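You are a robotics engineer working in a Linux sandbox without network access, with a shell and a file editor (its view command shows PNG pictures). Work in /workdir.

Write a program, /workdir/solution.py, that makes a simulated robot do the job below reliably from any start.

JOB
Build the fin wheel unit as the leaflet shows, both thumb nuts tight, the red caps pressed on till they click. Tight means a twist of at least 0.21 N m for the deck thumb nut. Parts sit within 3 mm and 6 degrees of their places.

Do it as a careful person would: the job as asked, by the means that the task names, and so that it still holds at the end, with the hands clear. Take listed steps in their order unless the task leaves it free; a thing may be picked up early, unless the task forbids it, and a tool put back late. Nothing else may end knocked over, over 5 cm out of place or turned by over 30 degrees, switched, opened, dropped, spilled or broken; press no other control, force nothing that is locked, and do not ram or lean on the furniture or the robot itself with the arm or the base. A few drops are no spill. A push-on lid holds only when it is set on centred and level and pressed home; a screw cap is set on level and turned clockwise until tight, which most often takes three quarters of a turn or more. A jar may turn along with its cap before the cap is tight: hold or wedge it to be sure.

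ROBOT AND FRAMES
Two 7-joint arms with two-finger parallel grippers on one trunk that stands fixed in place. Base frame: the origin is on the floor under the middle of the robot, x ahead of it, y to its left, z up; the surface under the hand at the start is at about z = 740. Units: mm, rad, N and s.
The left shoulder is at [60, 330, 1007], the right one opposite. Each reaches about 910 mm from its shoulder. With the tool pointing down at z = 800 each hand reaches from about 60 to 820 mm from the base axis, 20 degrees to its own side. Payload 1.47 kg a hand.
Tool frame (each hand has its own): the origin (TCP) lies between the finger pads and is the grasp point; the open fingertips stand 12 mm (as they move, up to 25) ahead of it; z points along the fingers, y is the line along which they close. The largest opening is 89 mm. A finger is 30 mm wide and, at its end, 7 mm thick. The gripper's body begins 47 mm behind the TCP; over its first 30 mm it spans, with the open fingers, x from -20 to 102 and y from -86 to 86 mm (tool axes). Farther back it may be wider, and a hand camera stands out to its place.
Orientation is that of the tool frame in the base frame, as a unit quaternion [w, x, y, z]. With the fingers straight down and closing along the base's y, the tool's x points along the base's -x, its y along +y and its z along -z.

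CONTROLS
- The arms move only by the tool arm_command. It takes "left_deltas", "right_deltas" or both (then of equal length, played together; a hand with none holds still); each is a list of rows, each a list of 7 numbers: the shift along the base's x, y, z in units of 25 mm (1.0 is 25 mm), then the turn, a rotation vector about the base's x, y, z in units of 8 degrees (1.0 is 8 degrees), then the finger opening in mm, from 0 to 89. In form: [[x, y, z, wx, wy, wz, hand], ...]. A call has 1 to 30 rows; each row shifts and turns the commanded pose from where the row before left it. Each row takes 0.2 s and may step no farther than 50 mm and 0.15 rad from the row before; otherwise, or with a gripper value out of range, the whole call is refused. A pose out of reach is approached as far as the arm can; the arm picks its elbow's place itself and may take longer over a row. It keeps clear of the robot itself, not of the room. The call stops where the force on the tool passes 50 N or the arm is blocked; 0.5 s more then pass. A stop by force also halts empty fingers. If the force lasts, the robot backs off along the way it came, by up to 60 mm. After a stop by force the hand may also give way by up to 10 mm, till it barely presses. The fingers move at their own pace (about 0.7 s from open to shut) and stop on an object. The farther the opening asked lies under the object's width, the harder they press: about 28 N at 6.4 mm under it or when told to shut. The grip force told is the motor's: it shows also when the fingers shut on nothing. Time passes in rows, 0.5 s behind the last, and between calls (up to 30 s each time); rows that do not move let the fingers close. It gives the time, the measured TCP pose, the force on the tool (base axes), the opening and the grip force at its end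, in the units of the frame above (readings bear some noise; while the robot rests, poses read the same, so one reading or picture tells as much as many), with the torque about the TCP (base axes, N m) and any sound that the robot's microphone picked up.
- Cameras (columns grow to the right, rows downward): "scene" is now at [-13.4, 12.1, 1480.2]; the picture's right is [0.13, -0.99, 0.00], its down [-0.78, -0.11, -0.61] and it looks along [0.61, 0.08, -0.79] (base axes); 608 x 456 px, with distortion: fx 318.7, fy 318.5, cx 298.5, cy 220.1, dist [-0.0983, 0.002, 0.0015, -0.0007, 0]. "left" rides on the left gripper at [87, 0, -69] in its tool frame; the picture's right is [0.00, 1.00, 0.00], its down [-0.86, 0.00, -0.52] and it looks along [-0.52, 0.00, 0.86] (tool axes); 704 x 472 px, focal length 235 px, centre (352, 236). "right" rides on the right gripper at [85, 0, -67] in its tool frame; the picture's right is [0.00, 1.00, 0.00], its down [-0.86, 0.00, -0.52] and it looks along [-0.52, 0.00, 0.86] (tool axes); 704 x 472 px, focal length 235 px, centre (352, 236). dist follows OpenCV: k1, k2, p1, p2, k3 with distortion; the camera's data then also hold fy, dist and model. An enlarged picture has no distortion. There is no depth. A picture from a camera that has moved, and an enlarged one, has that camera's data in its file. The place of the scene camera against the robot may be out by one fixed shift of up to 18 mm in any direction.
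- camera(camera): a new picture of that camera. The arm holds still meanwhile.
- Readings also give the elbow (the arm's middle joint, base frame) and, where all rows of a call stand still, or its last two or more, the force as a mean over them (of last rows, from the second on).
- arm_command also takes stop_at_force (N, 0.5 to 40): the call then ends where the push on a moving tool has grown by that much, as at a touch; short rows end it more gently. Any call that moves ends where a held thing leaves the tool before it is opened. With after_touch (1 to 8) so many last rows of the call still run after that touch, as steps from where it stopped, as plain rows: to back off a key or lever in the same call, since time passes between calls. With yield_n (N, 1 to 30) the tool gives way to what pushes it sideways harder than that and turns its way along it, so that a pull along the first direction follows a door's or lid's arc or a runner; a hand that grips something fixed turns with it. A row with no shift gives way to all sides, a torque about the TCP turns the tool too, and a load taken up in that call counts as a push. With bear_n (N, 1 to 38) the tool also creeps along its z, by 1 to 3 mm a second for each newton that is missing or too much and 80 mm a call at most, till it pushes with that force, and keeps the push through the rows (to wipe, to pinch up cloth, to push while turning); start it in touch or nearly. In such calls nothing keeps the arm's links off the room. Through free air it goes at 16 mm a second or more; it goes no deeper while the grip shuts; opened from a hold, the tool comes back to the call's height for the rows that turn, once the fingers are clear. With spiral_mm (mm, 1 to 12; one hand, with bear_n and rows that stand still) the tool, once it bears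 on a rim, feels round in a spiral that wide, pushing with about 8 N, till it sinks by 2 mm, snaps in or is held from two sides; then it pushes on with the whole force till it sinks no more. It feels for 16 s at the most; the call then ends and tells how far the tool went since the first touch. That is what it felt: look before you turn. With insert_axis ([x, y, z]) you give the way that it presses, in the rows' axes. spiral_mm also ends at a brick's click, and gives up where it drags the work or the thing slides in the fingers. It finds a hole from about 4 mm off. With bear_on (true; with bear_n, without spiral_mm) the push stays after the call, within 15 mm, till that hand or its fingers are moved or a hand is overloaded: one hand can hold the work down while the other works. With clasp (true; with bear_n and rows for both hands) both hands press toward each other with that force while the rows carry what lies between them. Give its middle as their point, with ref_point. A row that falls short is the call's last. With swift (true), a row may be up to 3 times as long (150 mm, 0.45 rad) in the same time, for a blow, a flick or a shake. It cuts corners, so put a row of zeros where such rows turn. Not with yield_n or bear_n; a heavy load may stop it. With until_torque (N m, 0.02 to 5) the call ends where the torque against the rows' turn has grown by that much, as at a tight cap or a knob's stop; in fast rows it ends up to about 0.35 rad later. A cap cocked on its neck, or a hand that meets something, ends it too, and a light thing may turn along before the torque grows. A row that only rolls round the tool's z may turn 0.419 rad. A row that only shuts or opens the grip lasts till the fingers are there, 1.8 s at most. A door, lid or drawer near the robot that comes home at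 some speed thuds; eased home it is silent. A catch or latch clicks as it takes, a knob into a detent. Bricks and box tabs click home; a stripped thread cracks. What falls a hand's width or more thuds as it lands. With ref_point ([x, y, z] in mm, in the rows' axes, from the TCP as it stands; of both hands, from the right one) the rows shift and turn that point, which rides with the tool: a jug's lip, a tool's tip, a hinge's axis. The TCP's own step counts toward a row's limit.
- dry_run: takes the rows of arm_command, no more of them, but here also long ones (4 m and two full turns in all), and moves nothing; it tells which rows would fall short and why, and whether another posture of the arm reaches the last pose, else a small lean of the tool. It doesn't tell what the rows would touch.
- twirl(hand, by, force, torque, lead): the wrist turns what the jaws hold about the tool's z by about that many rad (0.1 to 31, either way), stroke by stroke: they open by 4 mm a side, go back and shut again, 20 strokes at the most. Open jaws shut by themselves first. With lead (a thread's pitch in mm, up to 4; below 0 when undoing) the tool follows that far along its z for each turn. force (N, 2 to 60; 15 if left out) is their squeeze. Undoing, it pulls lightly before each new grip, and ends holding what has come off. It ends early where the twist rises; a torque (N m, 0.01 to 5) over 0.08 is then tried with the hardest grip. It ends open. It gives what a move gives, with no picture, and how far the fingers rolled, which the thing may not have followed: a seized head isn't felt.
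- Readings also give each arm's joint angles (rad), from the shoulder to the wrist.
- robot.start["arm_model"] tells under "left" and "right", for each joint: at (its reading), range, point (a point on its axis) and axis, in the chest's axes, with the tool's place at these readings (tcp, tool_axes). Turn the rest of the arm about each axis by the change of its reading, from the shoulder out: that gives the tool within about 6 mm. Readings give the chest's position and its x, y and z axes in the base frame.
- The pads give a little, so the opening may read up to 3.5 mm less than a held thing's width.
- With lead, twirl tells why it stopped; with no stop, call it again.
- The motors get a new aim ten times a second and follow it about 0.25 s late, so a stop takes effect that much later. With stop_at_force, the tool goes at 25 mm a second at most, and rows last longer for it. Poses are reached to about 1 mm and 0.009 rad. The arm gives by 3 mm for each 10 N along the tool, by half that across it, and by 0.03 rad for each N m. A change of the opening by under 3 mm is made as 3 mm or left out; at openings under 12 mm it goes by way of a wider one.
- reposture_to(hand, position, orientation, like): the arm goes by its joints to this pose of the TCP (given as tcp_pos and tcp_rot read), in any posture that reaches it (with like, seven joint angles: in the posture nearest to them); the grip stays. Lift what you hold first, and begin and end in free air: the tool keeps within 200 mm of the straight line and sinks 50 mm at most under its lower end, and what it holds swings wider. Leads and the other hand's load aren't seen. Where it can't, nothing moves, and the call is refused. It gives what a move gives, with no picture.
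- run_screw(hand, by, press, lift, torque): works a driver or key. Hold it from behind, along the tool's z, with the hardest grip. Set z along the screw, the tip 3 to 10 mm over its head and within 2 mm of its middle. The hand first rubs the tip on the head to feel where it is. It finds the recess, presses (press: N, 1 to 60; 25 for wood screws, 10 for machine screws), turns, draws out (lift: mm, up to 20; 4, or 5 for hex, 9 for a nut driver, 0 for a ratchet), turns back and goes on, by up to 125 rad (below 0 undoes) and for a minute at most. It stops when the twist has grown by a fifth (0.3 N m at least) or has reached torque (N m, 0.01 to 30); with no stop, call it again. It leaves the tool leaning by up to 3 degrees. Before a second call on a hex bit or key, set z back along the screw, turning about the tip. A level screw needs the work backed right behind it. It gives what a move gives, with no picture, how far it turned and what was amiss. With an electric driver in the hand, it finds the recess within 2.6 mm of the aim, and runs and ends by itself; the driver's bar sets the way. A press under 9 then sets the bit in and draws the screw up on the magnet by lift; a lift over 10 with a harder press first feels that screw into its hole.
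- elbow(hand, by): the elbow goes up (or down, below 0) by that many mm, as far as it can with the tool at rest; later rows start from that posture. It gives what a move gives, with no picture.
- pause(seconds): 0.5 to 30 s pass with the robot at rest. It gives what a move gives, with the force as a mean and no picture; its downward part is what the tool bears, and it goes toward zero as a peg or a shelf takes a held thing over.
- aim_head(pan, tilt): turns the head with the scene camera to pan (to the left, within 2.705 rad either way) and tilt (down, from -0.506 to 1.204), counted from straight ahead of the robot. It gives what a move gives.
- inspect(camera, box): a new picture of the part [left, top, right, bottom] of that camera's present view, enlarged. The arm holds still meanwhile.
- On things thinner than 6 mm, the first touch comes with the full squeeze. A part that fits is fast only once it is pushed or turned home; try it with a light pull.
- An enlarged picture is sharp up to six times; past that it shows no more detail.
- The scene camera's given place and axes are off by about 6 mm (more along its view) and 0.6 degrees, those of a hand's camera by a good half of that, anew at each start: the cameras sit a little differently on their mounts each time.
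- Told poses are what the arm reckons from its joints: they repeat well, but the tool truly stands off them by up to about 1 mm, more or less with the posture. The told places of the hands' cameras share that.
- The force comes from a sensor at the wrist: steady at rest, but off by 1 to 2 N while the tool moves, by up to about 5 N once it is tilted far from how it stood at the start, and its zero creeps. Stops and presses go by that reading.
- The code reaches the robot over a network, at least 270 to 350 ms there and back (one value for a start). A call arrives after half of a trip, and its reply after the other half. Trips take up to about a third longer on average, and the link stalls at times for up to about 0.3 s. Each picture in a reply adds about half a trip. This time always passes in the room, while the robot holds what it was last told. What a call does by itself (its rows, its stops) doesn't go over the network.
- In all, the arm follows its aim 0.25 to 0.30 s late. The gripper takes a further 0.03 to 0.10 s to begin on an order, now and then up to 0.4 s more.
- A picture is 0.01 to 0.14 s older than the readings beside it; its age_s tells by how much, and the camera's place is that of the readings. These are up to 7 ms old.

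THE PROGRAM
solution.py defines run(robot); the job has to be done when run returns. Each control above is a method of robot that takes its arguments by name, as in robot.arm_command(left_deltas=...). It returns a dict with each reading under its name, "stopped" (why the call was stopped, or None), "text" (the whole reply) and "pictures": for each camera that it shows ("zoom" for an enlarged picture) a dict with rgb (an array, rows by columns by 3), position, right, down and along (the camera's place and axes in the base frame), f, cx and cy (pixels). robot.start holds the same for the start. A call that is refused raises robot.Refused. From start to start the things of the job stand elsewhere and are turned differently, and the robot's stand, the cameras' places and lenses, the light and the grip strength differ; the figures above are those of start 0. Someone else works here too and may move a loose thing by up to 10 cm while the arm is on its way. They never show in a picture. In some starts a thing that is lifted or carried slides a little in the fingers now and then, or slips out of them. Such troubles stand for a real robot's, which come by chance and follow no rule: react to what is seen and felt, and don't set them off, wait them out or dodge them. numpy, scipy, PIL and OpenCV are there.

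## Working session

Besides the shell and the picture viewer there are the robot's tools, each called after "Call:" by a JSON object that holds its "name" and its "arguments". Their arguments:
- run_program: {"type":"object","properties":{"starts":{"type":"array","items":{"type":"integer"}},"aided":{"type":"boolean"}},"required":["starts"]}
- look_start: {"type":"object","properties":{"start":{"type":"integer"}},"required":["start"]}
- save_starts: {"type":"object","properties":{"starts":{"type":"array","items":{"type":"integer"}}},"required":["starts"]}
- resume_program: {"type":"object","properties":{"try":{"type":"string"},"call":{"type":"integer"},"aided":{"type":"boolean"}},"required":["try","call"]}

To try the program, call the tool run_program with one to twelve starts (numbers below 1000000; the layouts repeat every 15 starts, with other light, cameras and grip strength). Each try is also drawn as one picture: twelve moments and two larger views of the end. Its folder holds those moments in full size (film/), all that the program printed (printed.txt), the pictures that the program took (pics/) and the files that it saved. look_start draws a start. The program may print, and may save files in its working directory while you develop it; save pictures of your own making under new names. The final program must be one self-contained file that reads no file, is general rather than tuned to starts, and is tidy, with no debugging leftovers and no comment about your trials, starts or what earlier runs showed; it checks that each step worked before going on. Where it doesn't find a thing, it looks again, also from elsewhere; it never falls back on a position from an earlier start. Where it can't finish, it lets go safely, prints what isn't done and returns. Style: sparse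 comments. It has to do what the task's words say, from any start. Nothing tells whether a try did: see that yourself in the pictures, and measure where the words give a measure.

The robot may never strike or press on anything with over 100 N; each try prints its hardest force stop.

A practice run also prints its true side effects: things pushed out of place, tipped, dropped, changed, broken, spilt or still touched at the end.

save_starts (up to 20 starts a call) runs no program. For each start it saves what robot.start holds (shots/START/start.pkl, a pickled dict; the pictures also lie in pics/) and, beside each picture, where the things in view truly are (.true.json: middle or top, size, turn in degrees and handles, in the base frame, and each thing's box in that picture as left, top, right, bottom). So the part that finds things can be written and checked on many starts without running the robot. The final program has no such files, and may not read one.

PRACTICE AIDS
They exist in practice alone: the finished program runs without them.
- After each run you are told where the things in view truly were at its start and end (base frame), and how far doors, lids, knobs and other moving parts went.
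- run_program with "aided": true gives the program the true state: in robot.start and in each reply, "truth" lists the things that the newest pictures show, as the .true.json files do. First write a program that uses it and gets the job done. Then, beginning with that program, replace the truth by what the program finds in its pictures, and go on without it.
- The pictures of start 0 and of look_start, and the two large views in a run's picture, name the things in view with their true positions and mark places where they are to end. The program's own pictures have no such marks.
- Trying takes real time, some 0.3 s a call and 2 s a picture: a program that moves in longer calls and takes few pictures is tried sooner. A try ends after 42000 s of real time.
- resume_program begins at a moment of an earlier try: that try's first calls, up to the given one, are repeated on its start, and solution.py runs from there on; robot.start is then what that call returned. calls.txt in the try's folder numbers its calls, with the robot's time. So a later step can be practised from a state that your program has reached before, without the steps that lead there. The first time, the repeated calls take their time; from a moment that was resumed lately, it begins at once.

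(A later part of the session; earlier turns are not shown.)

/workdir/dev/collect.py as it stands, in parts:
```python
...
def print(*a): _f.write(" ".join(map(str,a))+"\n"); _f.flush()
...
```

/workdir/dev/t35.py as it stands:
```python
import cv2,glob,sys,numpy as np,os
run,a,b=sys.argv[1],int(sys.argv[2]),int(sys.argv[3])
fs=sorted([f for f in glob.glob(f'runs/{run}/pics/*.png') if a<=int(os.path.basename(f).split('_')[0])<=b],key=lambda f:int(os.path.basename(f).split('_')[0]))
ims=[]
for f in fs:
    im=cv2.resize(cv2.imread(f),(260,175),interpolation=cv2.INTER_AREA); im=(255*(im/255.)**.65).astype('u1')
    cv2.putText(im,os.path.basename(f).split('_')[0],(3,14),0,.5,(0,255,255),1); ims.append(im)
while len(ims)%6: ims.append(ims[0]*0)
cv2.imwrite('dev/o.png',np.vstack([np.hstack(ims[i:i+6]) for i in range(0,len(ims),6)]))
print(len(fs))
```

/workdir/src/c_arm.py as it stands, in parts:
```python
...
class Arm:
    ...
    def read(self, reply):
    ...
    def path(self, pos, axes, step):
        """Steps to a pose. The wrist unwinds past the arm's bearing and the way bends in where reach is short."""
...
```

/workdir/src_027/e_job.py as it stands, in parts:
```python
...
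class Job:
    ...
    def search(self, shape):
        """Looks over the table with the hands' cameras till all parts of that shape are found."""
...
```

View /workdir/runs/050_start1045/film.png

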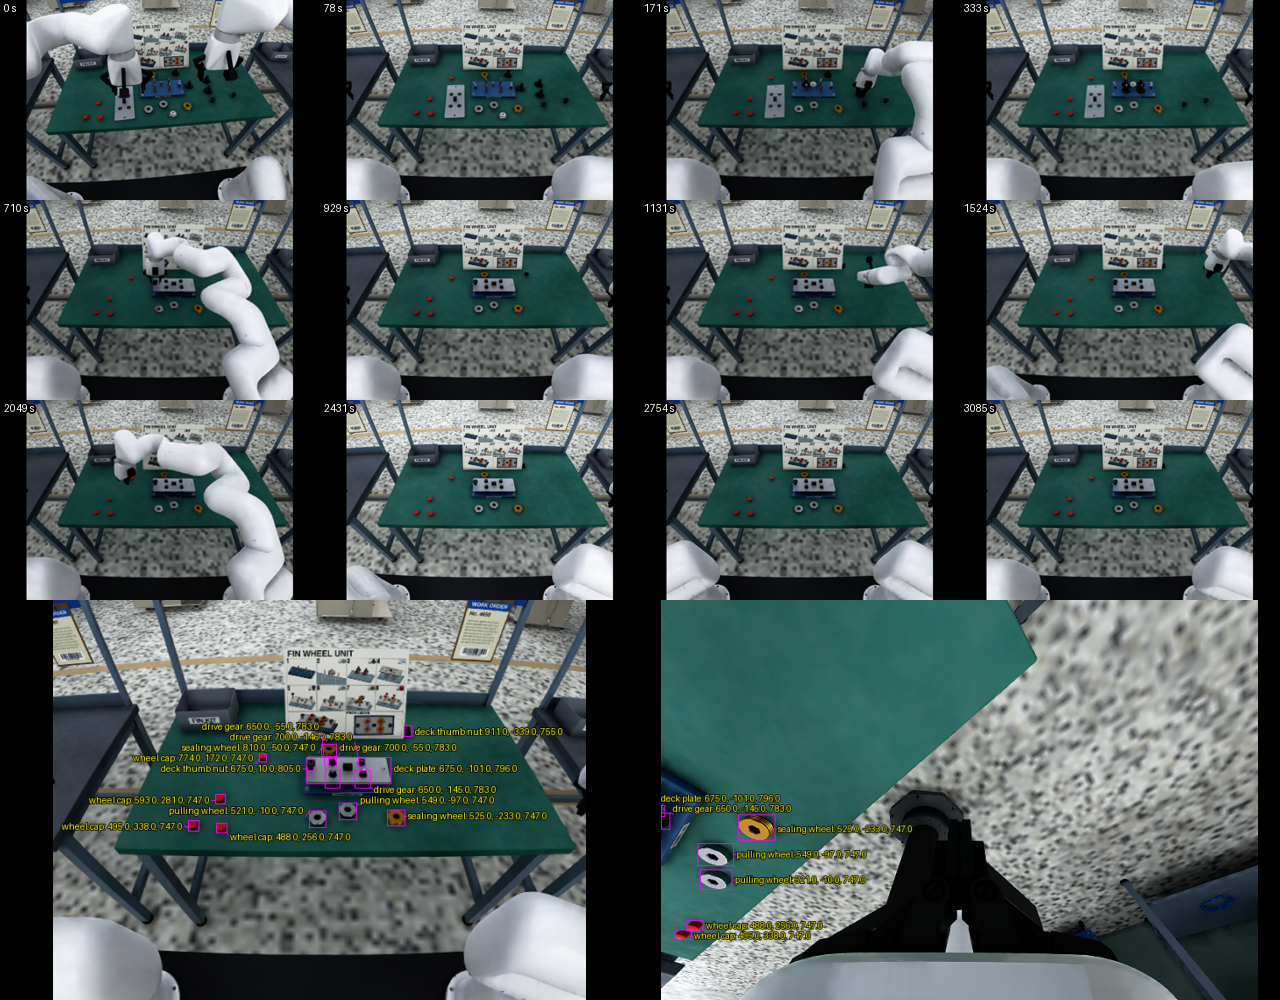

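```bash
cd /workdir && cat src/b_vision.py
```

```text
# ---------------------------------------------------------------- seeing

def sample(image, uv, outside=cv2.BORDER_CONSTANT):
    uv = np.clip(uv, -9, 9999).astype(np.float32)
    return cv2.remap(image, uv[..., 0], uv[..., 1], cv2.INTER_LINEAR, borderMode=outside)


class View:
    """A picture without distortion, its camera corrected by mount, and the hand that may stand in it."""

    def __init__(self, picture, mount, hand=None):
        self.told = picture["position"], np.column_stack([picture[k] for k in ("right", "down", "along")])
        self.f, self.centre = picture["f"], np.array([picture["cx"], picture["cy"]])
        self.image = cv2.GaussianBlur(picture["rgb"].astype(np.float32), (0, 0), 0.8)
        self.size = np.array(self.image.shape[1::-1])
        self.hand = hand
        self.correct(mount)

    def correct(self, mount):
        pos, axes = self.told
        self.pos, self.axes = pos + axes @ mount[:3], axes @ turn(mount[3:])

    def project(self, points):
        local = (points - self.pos) @ self.axes
        return self.f * local[..., :2] / np.maximum(local[..., 2:], 1.0) + self.centre

    def scale(self, point):
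        """Pixels per mm at a point."""
        return self.f / max((point - self.pos) @ self.axes[:, 2], 1.0)

    def shows(self, points):
        uv = self.project(points)
        seen = np.all((uv > 2) & (uv < self.size - 3), axis=-1)
        if self.hand:
            pos, axes, opening = self.hand
            start, eye = (points - pos) @ axes, (self.pos - pos) @ axes
            way = eye - start + 1e-9
            for low, high in finger_boxes(opening) + [PALM * (1.2, 1.2, 1)]:
                a, b = (low - 0.8 - start) / way, (high + 0.8 - start) / way
                enter, leave = np.minimum(a, b).max(-1), np.maximum(a, b).min(-1)
                seen &= (enter > leave) | (leave < 0) | (enter > 1)
        return seen

    def grain(self, point):
        """The direction of the edges, as a doubled angle weighted by their clearness, blurred to suit a point."""
        sigma = max(1.0, 0.45 * self.scale(point))
        tone = cv2.GaussianBlur(np.sqrt(self.image + 8), (0, 0), sigma)
        gy, gx = np.gradient(tone, axis=(0, 1))
        power = (gx * gx + gy * gy).sum(2)
        doubled = np.dstack([(gx * gx - gy * gy).sum(2), (2 * gx * gy).sum(2)])
        floor = max(12 * np.median(power), (0.12 / sigma) ** 2)
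        return cv2.GaussianBlur(doubled / (power + floor)[..., None], (0, 0), sigma).astype(np.float32)

    def colours(self):
        """Masks of the kit's colours, told from the mat's green in the same picture."""
        r, g, b = cv2.split(self.image + 3)
        warm, cool = np.log(r / g), np.log(b / g)
        greenish = (warm < -0.15) & (cool < 0.15) & (warm + cool < -0.55) & (g > 20)
        if greenish.mean() < 0.02:
            mat_warm, mat_cool, mat_light = -0.8, -0.2, np.median(g)
        else:
            mat_warm, mat_cool, mat_light = (np.median(c[greenish]) for c in (warm, cool, g))
        warm, cool, light = warm - mat_warm, cool - mat_cool, g / mat_light
        cold = warm < max(-0.55 * mat_warm, 0.42)
        red = (warm > 0.9 - 0.9 * mat_warm) & (r > 0.45 * mat_light) & (cool > -0.7)
        gold = (warm > 0.7) & (cool < -0.55) & (r > 0.45 * mat_light)
        blue = cold & (cool > 0.38) & (b > 0.45 * mat_light)
        green = cold & ~blue & (light > 0.4)
        rest = ~(red | gold | blue | green)
        bright = rest & (light > 0.95)
        return dict(red=red, gold=gold, blue=blue, green=green, clear=green | blue,
                    light=bright, dark=rest & ~bright, unlit=~bright, shade=cold & rest)


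def unhidden(view, part, others=()):
    """Which of the part's edge samples the camera can see."""
    points = part.point(part.shape.edges[:, :3])
    seen = view.shows(points)
    for body in (part, *others):
        start = (points - body.pos) @ body.axes
        way = (view.pos - points) @ body.axes + 1e-9
        for x, y, radius, bottom, top in body.shape.solids:
            a, b = (bottom + 0.2 - start[:, 2]) / way[:, 2], (top - 0.2 - start[:, 2]) / way[:, 2]
            enter, leave = np.maximum(np.minimum(a, b), 0), np.maximum(a, b)
            off = start[:, :2] - (x, y)
            nearest = np.clip(-(off * way[:, :2]).sum(1) / (way[:, :2] ** 2).sum(1), enter, leave)
            miss = np.linalg.norm(off + nearest[:, None] * way[:, :2], axis=1)
            seen &= (leave < enter) | (miss > radius - 0.15)
    return seen


def projected(view, edges, pos, axes):
    """Where edge samples lie in the picture and their inward normals there, for one pose or many."""
    points = pos[..., None, :] + edges[:, :3] @ np.swapaxes(axes, -1, -2)
    uv = view.project(points)
    along = unit(view.project(points + 0.2 * edges[:, 3:6] @ np.swapaxes(axes, -1, -2)) - uv)
    return uv, np.stack([along[..., 1], -along[..., 0]], -1)


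def edge_scores(view, grain, edges, positions, axes):
    """How well the edges agree with the picture, for each of many poses."""
    scores = []
    for k in range(0, len(axes), 2000):
        uv, n = projected(view, edges, positions[k:k + 2000], axes[k:k + 2000])
        g = sample(grain, uv)
        scores.append((g[..., 0] * (n[..., 0] ** 2 - n[..., 1] ** 2) + g[..., 1] * 2 * n[..., 0] * n[..., 1]).mean(1))
    return np.concatenate(scores)


def best_pose(view, grain, edges, positions, axes):
    """The best of all pairings of these positions and axes."""
    positions, axes = np.broadcast_arrays(np.asarray(positions)[..., None], np.asarray(axes))
    positions, axes = positions[..., 0].reshape(-1, 3), axes.reshape(-1, 3, 3)
    best = np.argmax(edge_scores(view, grain, edges, positions, axes))
    return positions[best], axes[best]


def match_edges(view, part, reach, others=()):
    """For the visible edge samples: the picture's edge within reach mm across them, and how clear it is."""
    edges = part.shape.edges[unhidden(view, part, others)]
    if len(edges) < 12:
        return edges[:0, :3], np.zeros((0, 2)), np.zeros((0, 2)), np.zeros(0)
    uv, normal = projected(view, edges, part.pos, part.axes)
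    pixels = max(reach * view.scale(part.pos), 2.0)
    offsets = np.arange(-np.ceil(pixels) - 1, np.ceil(pixels) + 1.1, 0.5)
    line = uv[:, None] + offsets[:, None] * normal[:, None]
    side = normal[:, None, ::-1] * (1, -1)
    profile = sum(sample(view.image, line + k * side, cv2.BORDER_REPLICATE) for k in (-1, 0, 1)) / 3
    slope = (profile[:, 2:] - profile[:, :-2]) / np.sqrt(profile.mean((1, 2), keepdims=True) + 8)
    offsets, inside = offsets[1:-1], edges[:, None, 6:9]
    strength = np.where(inside.any(2), (slope * inside).sum(2), np.linalg.norm(slope, axis=2))
    k = 1 + np.argmax((strength * np.exp(-(offsets / pixels) ** 2))[:, 1:-1], axis=1)
    rows = np.arange(len(k))
    for _ in range(2):
        k = np.clip(k + np.argmax([strength[rows, k + d] for d in (-1, 0, 1)], axis=0) - 1, 1, len(offsets) - 2)
    before, peak, after = (strength[rows, k + d] for d in (-1, 0, 1))
    fine = np.clip(0.25 * (after - before) / np.maximum(2 * peak - before - after, 1e-6), -0.5, 0.5)
    weight = np.clip(peak / 0.6 - 0.3, 0, 1) * (peak >= np.maximum(before, after))
    return edges[:, :3], uv + (offsets[k] + fine)[:, None] * normal, normal, weight


def misfit(view, part, matches):
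    """The matched edges' distances from the part's, in mm."""
    points, targets, normal, _ = matches
    return ((view.project(part.point(points)) - targets) * normal).sum(1) / view.scale(part.pos)


def settle(errors, weights, x, slacks):
    """Robust least squares. x is in units of its prior spread; slacks are the errors expected, round by round."""
    for slack in slacks:
        e = errors(x)
        slopes = np.column_stack([(errors(x + 1e-3 * d) - e) / 1e-3 for d in np.eye(len(x))])
        w = weights / (slack ** 2 + e ** 2)
        x = x - np.linalg.solve(slopes.T * w @ slopes + np.eye(len(x)), slopes.T * w @ e + x)
    return x


def refine(view, part, freedom, frame=np.eye(3), others=(), reaches=(1.5, 0.8, 0.5)):
    """Fits the part's pose to the picture's edges.

    freedom: how far it may shift along (mm) and turn about (degrees) the frame's axes. Sets fit, the share
    of its visible edges that were found.
    """
    freedom = np.asarray(freedom, float)
    free = freedom > 0

    def moved(x):
        change = np.zeros(6)
        change[free] = x * freedom[free]
        return part.moved(frame @ change[:3], turn(frame @ np.radians(change[3:])))

    x = np.zeros(free.sum())
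    for reach in reaches:
        matches = match_edges(view, moved(x), reach, others)
        if not len(matches[0]):
            return Part(part.shape, part.pos, part.axes)
        x = settle(lambda x: misfit(view, moved(x), matches), matches[3] / 3, x, np.array([0.6, 0.3, 0.25]) * reach)
    found = moved(x)
    close = abs(misfit(view, found, matches)) < max(part.shape.vague, 0.7 / view.scale(found.pos))
    found.fit = float((close * matches[3]).sum() / max(len(close), 40))
    return found


def spread(limit, step):
    n = int(round(limit / step))
    return np.arange(-n, n + 1) * step


def rough_pose(view, guess, edges, places):
    """The best of these places for an upright part, and the best spin there."""
    shape, grain = guess.shape, view.grain(guess.pos)
    plain = edges[edges[:, 9] == 0]
    pos, axes = best_pose(view, grain, plain if len(plain) else edges, places, guess.axes)
    if shape.period == 60:
        spins = np.array([axes @ spin(a) for a in spread(30, 1.5)])
        pos, axes = best_pose(view, grain, shape.edges[shape.edges[:, 9] == 1], pos, spins)
    return pos, axes


def locate(view, guess, within, others=(), freedom=(3, 3, 0, 0, 0, 5)):
    """The exact place and spin of an upright part that stands within so many mm of the guess."""
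    shape, pos, axes = guess.shape, guess.pos, guess.axes
    edges = shape.edges[unhidden(view, guess, others)]
    if len(edges) < 30:
        return Part(shape, pos, axes)
    places = pos + np.array(list(product(spread(within, 0.7), spread(within, 0.7), [0])))
    if shape is PLATE:
        spins = np.array([spin(a) @ axes for a in spread(3, 0.75)])[:, None]
        pos, axes = best_pose(view, view.grain(pos), edges[::4], places, spins)
    else:
        pos, axes = rough_pose(view, guess, edges, places)
    return refine(view, Part(shape, pos, axes), np.multiply(freedom, [1] * 5 + [shape.period > 0]), others=others)


def locate_held(view, guess, frame):
    """The pose of a held part, which may sit off centre or have slid down. The pads close along the frame's y."""
    shape, places = guess.shape, [guess.pos]
    edges = shape.edges[unhidden(view, guess)]
    if len(edges) > 20:
        grain = view.grain(guess.pos)
        for xs, zs in ((spread(3, 0.5), [0]), (spread(1, 1), np.arange(-12, 1, 0.5))):
            shifts = np.array(list(product(xs, spread(2, 0.5), zs))) @ frame.T
            places.append(best_pose(view, grain, edges, guess.pos + shifts, guess.axes)[0])
    still, *slid = (refine(view, Part(shape, pos, guess.axes), (1, 1, z, 0, 0.3, 3 * (shape.period > 0)), frame,
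                           reaches=(2, 1, 0.5)) for pos, z in zip(places, (0.8, 0.8, 2.5)))
    slid = [p for p in slid if p.fit > 1.25 * still.fit + 0.08 and p.pos[2] < guess.pos[2] + 2.5]
    return max([still] + slid, key=lambda p: p.fit)


def locate_on_pin(view, seat, others, highest):
    """The pose of a part that may sit on its pin, up to so many mm above its seat."""
    shape = seat.shape
    edges = shape.edges[unhidden(view, seat, others)]
    if len(edges) < 20:
        return Part(shape, seat.pos, seat.axes)
    pos, axes = rough_pose(view, seat, edges, seat.pos + UP * np.arange(-2, highest, 0.7)[:, None])
    return refine(view, Part(shape, pos, axes), (0.3, 0.3, 5, 0, 0, 3 * (shape.period > 0)), others=others,
                  reaches=(2, 1, 0.5))


def disc(radius, inner=0.0):
    n = int(np.ceil(radius))
    r = np.hypot(*np.mgrid[-n:n + 1, -n:n + 1])
    return ((r <= radius) & (r >= inner)).astype(np.uint8)


class Map:
    """What some views show of a patch of the table, seen from above. The screens are known parts that hide some."""
    CELL = 2.0

    def __init__(self, views, low, high, screens=()):
        self.views, self.low = views, np.array(low, float)
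        self.screens = [body for part in screens for body in part.outlines()]
        xs, ys = (np.arange(a, b, self.CELL) for a, b in zip(low, high))
        self.xy = np.stack(np.meshgrid(xs, ys, indexing="ij"), -1)
        self.masks = [view.colours() for view in views]
        self.levels = {}

    def level(self, height):
        """For each view, the pixels of the cells at that height and which cells are taken from it."""
        if height not in self.levels:
            points = np.dstack([self.xy, np.full(self.xy.shape[:2], TABLE_Z + height)])
            taken, self.levels[height] = np.zeros(points.shape[:2], bool), []
            for view in self.views:
                seen = view.shows(points) & ~taken & ~self.shadow(view.pos, TABLE_Z + height)
                taken |= seen
                self.levels[height].append((view.project(points), seen))
        return self.levels[height]

    def shadow(self, eye, z):
        hidden = np.zeros(self.xy.shape[:2], np.uint8)
        for body in self.screens:
            if body[:, 2].max() > z:
                cast = eye + (body - eye) * ((z - eye[2]) / (np.maximum(body[:, 2:], z) - eye[2]))
                cv2.fillConvexPoly(hidden, cv2.convexHull(np.column_stack(self.cell(cast)[::-1]).astype(np.int32)), 1)
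        return self.grown(hidden, 2)

    def seen(self, height):
        return sum(seen.astype(np.float32) for _, seen in self.level(height))

    def colour(self, name, height):
        return sum(sample(masks[name].astype(np.float32), uv) * seen
                   for masks, (uv, seen) in zip(self.masks, self.level(height)))

    def cell(self, points):
        index = np.round((np.asarray(points)[..., :2] - self.low) / self.CELL).astype(int)
        return tuple(np.moveaxis(np.clip(index, 0, np.array(self.xy.shape[:2]) - 1), -1, 0))

    def regions(self, mask):
        count, labels = cv2.connectedComponents(mask.astype(np.uint8))
        return [labels == k for k in range(1, count)]

    def rectangle(self, region):
        """Middle, length, width and heading of the rectangle round a region."""
        corners = cv2.boxPoints(cv2.minAreaRect(self.xy[region].astype(np.float32)))
        short, long = sorted((corners[1] - corners[0], corners[2] - corners[1]), key=np.linalg.norm)
        return corners.mean(0), np.linalg.norm(long), np.linalg.norm(short), heading(long)

    def bulky(self, mask, size):
        return cv2.morphologyEx(mask.astype(np.uint8), cv2.MORPH_OPEN, disc(size / 2 / self.CELL)) > 0

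    def base(self):
        """The blue base, placed by its five orange collars."""
        blue = cv2.morphologyEx((self.colour("blue", 16) > 0.5).astype(np.uint8), cv2.MORPH_CLOSE, disc(8))
        regions = [r for r in self.regions(self.bulky(blue, 50)) if r.sum() * self.CELL ** 2 > 12000]
        if not regions:
            return None
        region = max(regions, key=np.sum)
        orange = self.colour("gold", COLLAR_Z) + self.colour("red", COLLAR_Z) + 0.4 * self.colour("dark", COLLAR_Z)
        near = cv2.filter2D(orange, -1, disc(5) / disc(5).sum())
        centres, best = self.xy[region], None
        for yaw in spread(30, 2):
            collars = np.array(SHAFTS + [IDLER_PIN]) @ spin(yaw)[:2, :2].T
            score = np.sqrt(np.maximum(near[self.cell(centres[:, None] + collars)], 0)).mean(1)
            if best is None or score.max() > best.fit:
                best = Part(BASE, at_height(centres[score.argmax()], TABLE_Z), spin(yaw), score.max())
        return best if best.fit > 0.3 else None

    def near(self, part, margin):
        """The cells within a margin of the part's footprint."""
        return part.gap(np.dstack([self.xy, np.full(self.xy.shape[:2], TABLE_Z)])) < margin

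    def grown(self, mask, margin):
        return cv2.dilate(mask.astype(np.uint8), disc(margin / self.CELL)) > 0

    def surroundings(self, base):
        """The cells beyond the free mat: floor, leaflet and bin."""
        other = (self.colour("green", 0) < 0.5) & ~self.near(base, 30) & ~self.shadow(self.views[0].pos, TABLE_Z)
        regions = self.regions(self.bulky(cv2.morphologyEx(other.astype(np.uint8), cv2.MORPH_CLOSE, disc(1)), 80))
        outer = [r for r in regions if r[0].any() or r[-1].any() or r[:, 0].any() or r[:, -1].any()]
        outer = np.any(outer + [other & False], axis=0)
        return outer | (self.grown(outer, 12) & other)

    def plate(self, allowed):
        light = cv2.morphologyEx(((self.colour("light", 4) > 0.5) & allowed).astype(np.uint8), cv2.MORPH_CLOSE, disc(2))
        for contour in cv2.findContours(light, cv2.RETR_EXTERNAL, cv2.CHAIN_APPROX_SIMPLE)[0]:
            cv2.drawContours(light, [contour], -1, 1, -1)
        for region in self.regions(self.bulky(light, 60)):
            middle, length, width, yaw = self.rectangle(region)
            if abs(length - PLATE_SIZE[0]) < 30 and abs(width - PLATE_SIZE[1]) < 22:
                return Part(PLATE, at_height(middle, TABLE_Z), spin(yaw), 1.0)
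        return None

    def small_parts(self, allowed, shapes):
        """The upright parts of these shapes whose middles lie in the allowed cells."""
        found = []
        for shape in shapes:
            shares, evidence = [], 1
            for colour, height, inner, outer in shape.looks:
                ring = disc(outer / self.CELL, inner / self.CELL).astype(np.float32)
                hits, total = (cv2.filter2D(m, -1, ring / ring.sum())
                               for m in (self.colour(colour, height), self.seen(height)))
                shares.append((hits + 0.04) / (total + 0.06))
                evidence = np.minimum(evidence, hits + (colour == "clear"))
            body, around = np.array(shares[:-1]), shares[-1]
            score = 0.75 * body.mean(0) + 0.25 * around
            score *= allowed & (body.min(0) > 0.6) & (around > 0.4) & (evidence > 0.3)
            for _ in range(8):
                peak = np.unravel_index(score.argmax(), score.shape)
                if score[peak] < 0.78:
                    break
                off = np.linalg.norm(self.xy - self.xy[peak], axis=-1)
                weight = np.maximum(score - score[peak] + 0.03, 0) * (off < 9)
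                middle = (self.xy * weight[..., None]).sum((0, 1)) / weight.sum()
                found.append(Part(shape, at_height(middle, TABLE_Z), fit=float(score[peak])))
                score[off < 1.5 * shape.radius] = 0
        kept = []
        for part in sorted(found, key=lambda p: -p.fit - 0.1 * (p.shape is GEAR)):
            if all(apart(part.pos, k.pos) > 0.85 * (part.shape.radius + k.shape.radius) for k in kept):
                kept.append(part)
        return kept


class Trace:
    """How much each pixel of a view speaks for a stray part of this shape. Known things and beyond(points) are mute."""
    STEP = 2

    def __init__(self, view, shape, known, beyond):
        self.view, self.shape = view, shape
        masks = {name: mask[::self.STEP, ::self.STEP] for name, mask in view.colours().items()}
        self.vote = np.where(masks[shape.colour], 1.0, np.where(masks["clear"], -1.0, -0.3)).astype(np.float32)
        self.vote[masks["shade"] & masks[shape.colour]] = 0.25
        uv = np.dstack(np.meshgrid(*(np.arange(0, n, self.STEP) for n in view.size)))
        rays = np.dstack([(uv - view.centre) / view.f, np.ones(uv.shape[:2])]) @ view.axes.T
        ground = view.pos + rays * (TABLE_Z - view.pos[2]) / np.minimum(rays[..., 2:], -0.05)
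        self.scale = view.scale(ground[len(ground) // 2, ground.shape[1] // 2]) / self.STEP
        bodies = [body for part in known for body in part.outlines()[:len(part.shape.solids)]]
        bodies += [part.outlines()[-1] for part in known if part.shape is PLATE and shape.colour == "light"]
        mute = cv2.dilate(self.cover(bodies), disc(4 * self.scale)) > 0
        mute |= beyond(ground) & (shape.colour in ("light", "dark"))
        self.vote[(mute & ~masks["clear"]) | ~view.shows(ground)] = 0

    def cover(self, bodies):
        mask = np.zeros(self.vote.shape, np.uint8)
        for body in bodies:
            corners = np.clip(self.view.project(body) * 8 / self.STEP, -30000, 30000).astype(np.int32)
            cv2.fillConvexPoly(mask, cv2.convexHull(corners), 1, shift=3)
        return mask

    def coloured(self, part):
        """The part's outline, less a wheel's face where that mirrors the table."""
        mask = self.cover(part.outlines())
        if self.shape in WHEELS:
            ray, axis = unit(part.middle - self.view.pos), part.axes[:, 2]
            if (ray - 2 * (ray @ axis) * axis)[2] < 0.05:
                mask[self.cover([part.point(circle(23.5, self.shape.height * (ray @ axis < 0), n=24)[:, :3])]) > 0] = 0
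        return mask

    def support(self, points):
        """The mean vote round each of these points."""
        around = cv2.GaussianBlur(self.vote, (0, 0), 0.3 * self.shape.radius * self.scale)
        return sample(around, self.view.project(points) / self.STEP)

    def score(self, part):
        """The votes for the part, in square mm."""
        return cv2.sumElems(self.vote * self.coloured(part))[0] / self.scale ** 2

    def agreement(self, part):
        """The mean vote on the part where it isn't mute, less the share of its colour just outside."""
        outline = self.cover(part.outlines())
        rim = cv2.dilate(outline, disc(5 * self.scale)) - cv2.dilate(outline, disc(1.5 * self.scale))
        total, heard = (cv2.mean(vote, self.coloured(part))[0] for vote in (self.vote, np.float32(self.vote != 0)))
        return total / max(heard, 0.5) - cv2.mean(np.maximum(self.vote, 0), rim)[0]


def hole_below(views, cap):
    """Above zero if the cap's dark hole is seen in its underside rather than in its top."""
    evidence = 0.0
    for view, (height, sign) in product(views, ((0, 1), (CAP.height - 0.7, -1))):
        facing = -sign * unit(view.pos - cap.middle) @ cap.axes[:, 2]
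        spots = [cap.point([circle(r, height)[:, :3] for r in radii]) for radii in ((1, 2, 3, 4), (7, 8, 9))]
        middle, ring = (sample(view.image[..., 0], view.project(points)) + 1 for points in spots)
        evidence += sign * max(facing - 0.1, 0) * np.clip(0.7 - np.percentile(middle, 5) / np.median(ring), -0.2, 0.4)
    return evidence


def search_edges(views, shape, top, span, known):
    """The pose of a part from its edges in several views, whatever it rests on.

    Its top face lies near top. span: how far off along x, y and z, and how many degrees it may lean.
    """
    rng, edges = np.random.default_rng(0), shape.edges[::3]
    grains = [view.grain(top) for view in views]
    twins = [p.point(UP * shape.height) for p in known if p.shape.edges is shape.edges]
    limits = np.array([*span, span[3], 30.0])
    poses = rng.uniform(-limits, limits, (int(np.clip(np.prod(span) / 10, 5000, 200000)), 6))
    for scatter in (2, 2, 1.5, 1, 1, 0.6, 0.3, 0.2):
        angles, tops = np.radians(poses[:, 3:]), top + poses[:, :3]
        axes = turn(angles * (1, 1, 0)) @ turn(angles * (0, 0, 1))
        places = tops - shape.height * axes[:, :, 2]
        scores = sum(edge_scores(view, grain, edges, places, axes) for view, grain in zip(views, grains))
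        for twin in twins:
            scores[np.linalg.norm(tops - twin, axis=1) < 9] = -1
        best = np.argsort(-scores)[:200]
        noise = rng.normal(0, scatter, (8000, 6)) * (1, 1, 1.5, 3, 3, 5)
        poses = np.vstack([poses[best], np.clip(poses[best].repeat(40, axis=0) + noise, -limits, limits)])
    part = Part(shape, places[best[0]], axes[best[0]])
    checks = [refine(view, part, (0.7, 0.7, 0.7, 1.5, 1.5, 3), others=known) for view in views]
    part.fit = float(np.median([check.fit for check in checks]))
    part.exact = part.fit > 0.55
    return part


def floor_under(point, known):
    """The height of the table, the base or the plate, whichever is next under a point."""
    slabs = [p for p in known if p.shape.slab and p.pos[2] < point[2] and p.gap(at_height(point, p.pos[2])) < 0]
    return max([TABLE_Z] + [p.pos[2] + p.shape.slab[2] for p in slabs])


def locate_stray(traces, near, known):
    """The pose of a part that lies anyhow near a point, from its outline in several views."""
    shape, views = traces[0].shape, [trace.view for trace in traces]
    cells = at_height(near, TABLE_Z) + np.array(list(product(spread(60, 4), spread(60, 4), np.arange(6, 95, 4))))
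    cells = cells[np.min([thing.gap(cells) for thing in known], axis=0) > 0]
    middle = cells[np.argmax(sum(trace.support(cells[None])[0] for trace in traces) - 0.002 * cells[:, 2])]

    def rated(part):
        above = part.bottom - floor_under(part.middle, known)
        part.pos[2] -= min(above, 0)
        unsteady = max(above, 0) / 5 + min(abs(lean_of(part.axes) - lean) for lean in shape.rests) / 20
        part.fit = sum(trace.score(part) for trace in traces) - 0.6 * shape.radius ** 2 * min(unsteady, 1)
        return part

    def polished(part, steps):
        for mm in steps:
            for _ in range(8):
                before = part
                for way in np.vstack([np.eye(3), -np.eye(3)]):
                    tries = part.moved(mm * way), part.moved(0, turn(1.3 * mm / shape.radius * part.axes @ way))
                    part = max(part, *map(rated, tries), key=lambda p: p.fit)
                if part is before:
                    break
        return part

    if shape is PLATE:
        turns, steps = [spin(yaw) for yaw in range(0, 180, 20)], [12, 4]
    else:
        leans = [(0, 0), (180, 0), *product((40, *shape.rests[1:-1]), range(0, 360, 45))]
        turns, steps = [spin(way) @ turn([0, np.radians(lean), 0]) for lean, way in leans], [4]
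    starts = [Part(shape, middle - UP * shape.height / 2).moved(0, rotation) for rotation in turns]
    starts += [part.moved(UP * (floor_under(middle, known) - part.bottom)) for part in starts]
    rough = sorted((polished(rated(part), steps) for part in starts), key=lambda p: -p.fit)
    best = max((polished(part, [2, 1, 0.5]) for part in rough[:6]), key=lambda p: p.fit)
    if (shape is CAP and hole_below(views, best) < 0) or (shape in WHEELS and lean_of(best.axes) > 90):
        best = best.moved(0, turn(np.pi * best.axes[:, 0]))
    if shape is PLATE:
        best = max((refine(view, best, [3] * 6, reaches=(4, 2, 1, 0.6)) for view in views), key=lambda p: p.fit)
    elif lean_of(best.axes) < 35:
        standing = [locate(view, Part(shape, at_height(best.middle, TABLE_Z)), 8, known) for view in views]
        if np.median([part.fit for part in standing]) > 0.5:
            return max(standing, key=lambda p: p.fit)
    if shape is not PLATE and (shape is not CAP or lean_of(best.axes) < 35):
        propped = search_edges(views, shape, best.middle + UP * shape.height / 2, (12, 12, 12, 35), known)
        if propped.exact:
            return propped
    best.fit = float(np.mean([trace.agreement(best) for trace in traces]))
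    return best


def calibrate(views, base, mount, base_freedom):
    """The camera's mount and the base's pose that agree best with the views, and how far off each view is then."""
    matched = []
    for view in views:
        view.correct(mount)
        guess = Map([view], base.pos[:2] - (140, 200), base.pos[:2] + (140, 200)).base()
        if guess:
            guess = refine(view, guess, (10, 10, 20, 0, 0, 5), reaches=(5, 4, 3))
            guess = refine(view, guess, (10, 10, 20, 1, 1, 5), reaches=(3, 2, 1, 0.6))
            if guess.fit > 0.45:
                matched.append((view, match_edges(view, guess, 0.6)))
    if not matched:
        return mount, base, np.zeros(0)
    freedom = np.array([8, 8, 12, 0.008, 0.008, 0.008, *base_freedom])

    def moved(x):
        change = x * freedom
        for view, _ in matched:
            view.correct(change[:6])
        return change[:6], Part(BASE, base.pos + change[6:9], spin(change[9]) @ base.axes)

    def errors(x):
        part = moved(x)[1]
        return np.concatenate([misfit(view, part, m) for view, m in matched])

    weights = np.concatenate([m[3] for _, m in matched]) / 30
    x = settle(errors, weights, np.zeros(10), (20, 5, 2, 1, 0.6, 0.4, 0.4, 0.4))
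    mount, base = moved(x)
    return mount, base, np.array([np.median(abs(misfit(view, base, m))[m[3] > 0.5]) for view, m in matched])
```

```bash
cd /workdir && sed -n '/^class Part/,$p' src/b_shapes.py; sed -n '/^NUT/,+4p' src/b_shapes.py; python3 - <<'E'
import json,glob,os
L=[l.split() for l in open('runs/050_start1045/calls.txt')]
fs=sorted(glob.glob('runs/050_start1045/pics/*.json'),key=lambda f:int(os.path.basename(f).split('_')[0]))
fs=[f for f in fs if not os.path.basename(f).startswith('000')]
ins=[l for l in L if l[3] in('inspect','camera')]
print([(os.path.basename(f).split('_')[0],l[0],l[1]) for f,l in zip(fs,ins) if l[3]=='camera'])
print([(l[0],l[1]) for l in L if l[3]=='twirl'])
E
```

```text
class Part:
    shape: Shape
    pos: np.ndarray
    axes: np.ndarray = field(default_factory=lambda: np.eye(3))
    fit: float = 0.0
    exact: bool = False           # seen from close by

    @property
    def yaw(self):
        return heading(self.axes[:, 0])

    @property
    def middle(self):
        return self.point(UP * self.shape.height / 2)

    @property
    def bottom(self):
        return np.vstack(self.outlines())[:, 2].min()

    def point(self, local):
        return self.pos + np.asarray(local, float) @ self.axes.T

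    def carried_by(self, frame):
        """This part, given in the frame, in base coordinates."""
        return Part(self.shape, frame.point(self.pos), frame.axes @ self.axes, self.fit)

    def seen_from(self, frame):
        return Part(self.shape, (self.pos - frame.pos) @ frame.axes, frame.axes.T @ self.axes, self.fit)

    def outlines(self):
        return [self.point(body) for body in self.shape.bodies]

    def moved(self, shift, rotation=np.eye(3)):
        """This part shifted, and turned about its middle."""
        axes = rotation @ self.axes
        return Part(self.shape, self.middle + shift - axes[:, 2] * self.shape.height / 2, axes)

    def gap(self, points):
        """How far points are from the part and the room under it."""
        x, y, z = np.moveaxis((points - self.pos) @ self.axes, -1, 0)
        gaps = [(np.hypot(x - a, y - b) - radius, z - top) for a, b, radius, _, top in self.shape.solids]
        if self.shape.slab:
            length, width, thickness = self.shape.slab
            gaps.append((np.maximum(abs(x) - length / 2, abs(y) - width / 2), z - thickness))
        return np.min([np.maximum(beside, above) for beside, above in gaps], axis=0)

NUT = Shape("thumb nut", np.vstack([circle(4.7, 30, inside=DARKER), circle(13, 30)]),
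            [(0, 0, 8, 0, 18), (0, 0, 14, 18, 29), (0, 0, 13, 29, 30)], 0, 28, 14,
            [("dark", 28, 0, 12), ("dark", 20, 0, 12), ("dark", 6, 0, 6), ("clear", 24, 20, 25)],
            rests=(0, 72, 90, 180))
WHEEL_EDGES = np.vstack([circle(23.7, 14, n=72), hexagon(20, 14)])
[('011', '8', '25.1'), ('043', '33', '77.6'), ('179', '147', '315.0'), ('225', '189', '411.0'), ('375', '326', '929.3'), ('411', '361', '1018.5'), ('566', '511', '1356.0'), ('730', '671', '1747.0'), ('884', '822', '2089.5'), ('1044', '980', '2431.4'), ('1187', '1121', '2754.1')]
[('247', '612.2'), ('248', '673.4'), ('249', '709.8')]
```

```bash
cd /workdir && python3 dev/t35.py 050_start1045 355 440; sed -n '312,362p' runs/050_start1045/calls.txt | awk '{printf "%s:%s:%s ", $1,$2,substr($4,1,3)}'
```

```text
24
312:894.2:arm 313:898.9:arm 314:899.5:ins 315:903.7:arm 316:907.6:arm 317:908.2:ins 318:910.5:arm 319:913.4:arm 320:914.9:arm 321:917.5:arm 322:919.2:arm 323:922.0:arm 324:926.3:arm 325:928.1:aim 326:929.3:cam 327:930.3:ins 328:931.1:ins 329:932.0:ins 330:946.8:arm 331:948.9:arm 332:949.5:ins 333:955.2:arm 334:956.7:arm 335:958.5:arm 336:959.0:ins 337:961.2:arm 338:963.9:arm 339:964.4:ins 340:967.4:arm 341:969.8:arm 342:970.4:ins 343:979.8:arm 344:983.2:arm 345:985.2:arm 346:990.5:arm 347:993.1:arm 348:994.9:arm 349:996.7:arm 350:998.5:arm 351:1000.3:arm 352:1001.5:arm 353:1003.4:arm 354:1004.6:arm 355:1007.1:arm 356:1009.5:arm 357:1011.0:arm 358:1013.1:arm 359:1016.5:arm 360:1018.0:aim 361:1018.5:cam 362:1019.4:ins 
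```

View /workdir/dev/o.png

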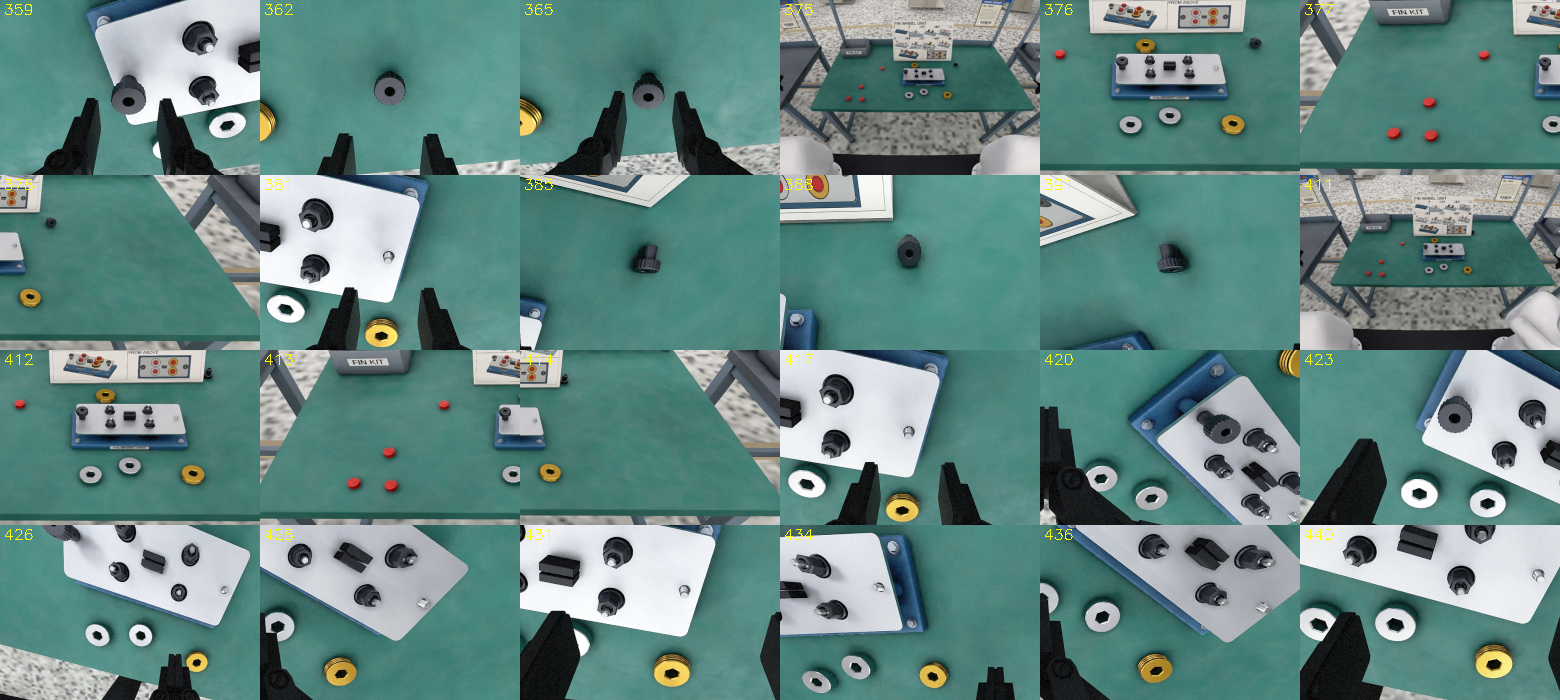

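```bash
cd /workdir && python3 - <<'E'
import glob,re,numpy as np
for f in sorted(glob.glob('runs/0[2-4]*/dbg.txt')):
    L=open(f).read().splitlines()
    for i,l in enumerate(L):
        if 'STOP' in l and 'left the tool' in l:
            pos=re.findall(r'\[([-\d. ]+)\]',l)[-1]; p=np.array(pos.split(),float)
            row=re.search(r'row (\d+)',l)
            name=next((x for x in L[i:i+3] if 'RETRY' in x),'')[10:22]
            step=next((x for x in L[i::-1] if x.startswith('STEP') or 'TURNOVER' in x),'')
            tilt=re.search(r'(left|right) (\S+)',step)
            nxt=next((x for x in L[i:] if x.startswith('  examined') or x.startswith('  sight')),None)
            q=np.array(re.search(r'\[([-\d. ]+)\]',nxt)[1].split(),float) if nxt else p*np.nan
            print(f[5:18],name,'tilt',tilt and tilt[2],'row',row and row[1],p.round(),'went',round(np.hypot(*(q-p)[:2])) if nxt else None,(q-p)[:2].round(), nxt and nxt.split()[0], re.search(r'lean \d+',nxt or '') and re.search(r'lean \d+',nxt)[0])
E
```

```text
022_start21/d drive gear s tilt 12 row 4 [ 650. -295.  874.] went 73 [ 32. -65.] sight None
022_start21/d thumb nut sl tilt 18 row 5 [ 591. -112.  834.] went 66 [ 7. 66.] sight None
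027_start19/d idler gear s tilt 6 row 7 [476.  -4. 869.] went 3 [-2. -2.] sight None
027_start19/d pulling whee tilt 6 row 4 [559. -13. 816.] went 4 [2. 3.] sight None
027_start19/d sealing whee tilt 6 row 5 [489. 240. 827.] went 5 [-2. -5.] sight None
027_start8/db sealing whee tilt 0 row 5 [543. 252. 857.] went 57 [-29.  49.] sight None
027_start8/db wheel cap sl tilt 6 row 6 [650. 246. 861.] went 204 [204.  -8.] sight None
031_start21/d thumb nut sl tilt 0 row 7 [540.  -0. 871.] went 80 [55. 58.] examined lean 76
031_start21/d wheel cap sl tilt 24 row 7 [648.  93. 863.] went 116 [ 17. 115.] examined lean 175
036_start10/d wheel cap sl tilt 24 row 10 [595.  22. 864.] went 59 [-8. 59.] examined lean 175
036_start19/d thumb nut sl tilt 0 row 8 [ 639. -115.  871.] went 103 [-83. -60.] examined lean 180
036_start19/d sealing whee tilt 6 row 7 [578. 147. 859.] went 1 [ 1. -0.] examined lean 0
038_start1011 drive gear s tilt 12 row 7 [ 782. -296.  874.] went 3 [3. 0.] examined lean 0
038_start1011 wheel cap sl tilt 12 row 10 [651.  97. 862.] went 63 [-20.  59.] examined lean 144
041_start1006 wheel cap sl tilt 24 row 11 [518. 256. 915.] went 230 [198. 117.] sight None
044_start1006 right arm wa tilt (90, row 1 [ 631. -242.  781.] went 25 [  5. -25.] examined lean 180
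044_start1007 left arm was tilt (-72, row 1 [679.  82. 800.] went 9 [5. 7.] examined lean 113
044_start1007 left arm was tilt (-74, row 1 [677.  82. 801.] went 11 [7. 8.] examined lean 115
044_start1007 left arm was tilt (-73, row 1 [677.  83. 801.] went 10 [6. 7.] examined lean 116
044_start1007 left arm was tilt (-71, row 1 [678.  84. 802.] went 8 [5. 6.] examined lean 117
044_start1007 left arm was tilt (-72, row 1 [678.  85. 803.] went 8 [6. 5.] examined lean 115
044_start1007 left arm was tilt (-73, row 1 [677.  83. 801.] went 10 [6. 7.] examined lean 114
044_start1007 left arm was tilt (-75, row 1 [677.  82. 801.] went None [nan nan] None None
045_start1006 deck plate s tilt 24 row 5 [662. 138. 835.] went 3 [ 3. -1.] examined lean 0
045_start1006 thumb nut sl tilt 0 row 7 [ 632. -410.  858.] went 106 [ 47. -95.] examined lean 71
045_start1006 thumb nut sl tilt 0 row 4 [ 600. -142.  870.] went 87 [-87.  -8.] examined lean 180
045_start1006  tilt (2, row 7 [ 638. -380.  871.] went 24 [  4. -24.] examined lean 0
045_start1007  tilt (62, row 1 [660.  96. 825.] went 592 [-124. -579.] examined lean 117
045_start1007 left arm was tilt (-51, row 1 [681.  87. 819.] went 13 [9. 9.] examined lean 107
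046_start1013 drive gear s tilt 18 row 6 [758. -70. 858.] went 11 [-9.  7.] examined lean 0
046_start1013 pulling whee tilt 0 row 5 [540.  72. 829.] went 2 [0. 2.] examined lean 0
046_start1013 sealing whee tilt 0 row 5 [534. 178. 820.] went 4 [-2.  3.] examined lean 0
046_start1013 sealing whee tilt 0 row 3 [586. 123. 856.] went 57 [-34.  45.] examined lean 0
046_start1013 left arm was tilt 6 row 1 [766. 424. 859.] went 142 [-142.  -12.] examined lean 180
046_start1014 drive gear s tilt 12 row 7 [ 568. -340.  874.] went 132 [  6. 132.] examined lean 118
046_start1015 drive gear s tilt 24 row 7 [ 809. -210.  869.] went 3 [0. 3.] examined lean 0
046_start1017 pulling whee tilt 0 row 5 [ 684. -342.  823.] went 1 [-0. -1.] examined lean 0
046_start1017 pulling whee tilt 24 row 7 [790.   1. 861.] went 71 [52. 48.] examined lean 0
046_start1020 drive gear s tilt 0 row 4 [616.  17. 870.] went 109 [-53. -95.] examined lean 0
046_start1022 pulling whee tilt 12 row 6 [ 547. -120.  835.] went 5 [ 2. -5.] examined lean 0
```

```bash
cd /workdir && grep -l "plan_turnover" dev/*.py; sed -n 1,30p dev/t32.py | cut -c1-220; ls shots | head -30 | tr '\n' ' '; python3 dev/t35.py 050_start1045 441 565
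```

```text
dev/t31.py
exec(open('/workdir/dev/common.py').read())
seen=set(); rows=[]
for d in exams('04*'):
    if d['shape'] in (PLATE,CAP) or not d['truth']: continue
    nme={'thumb nut':'deck thumb nut'}.get(d['name'],d['name']); c=[x for x in d['truth'] if x['name']==nme]
    p=d['part']
    if not c: continue
    tr=min(c,key=lambda x:np.linalg.norm(p.middle-x['centre']))
    key=(d['run'],d['name'],tuple(np.round(np.array(tr['centre'])/4)),tr['tilt']//8)
    if key in seen or np.linalg.norm(p.middle-tr['centre'])>15 or tr['tilt']<3: continue
    seen.add(key)
    q=search_edges(d['views'],d['shape'],p.middle+UP*d['shape'].height/2,(12,12,12,35),d['known'])
    rows.append((tr['tilt'],d['name'][:5],round(lean_of(p.axes)),round(q.fit,2),round(lean_of(q.axes)),round(np.linalg.norm(q.middle-tr['centre']),1)))
for r in sorted(rows):
    if r[0]<50 or r[3]>0.3: print(*r,end=' | ')
print(len(rows))
0 1 10 100 101 102 103 104 105 106 107 108 109 11 110 111 112 113 114 115 116 117 118 119 12 120 121 122 123 124 40
```

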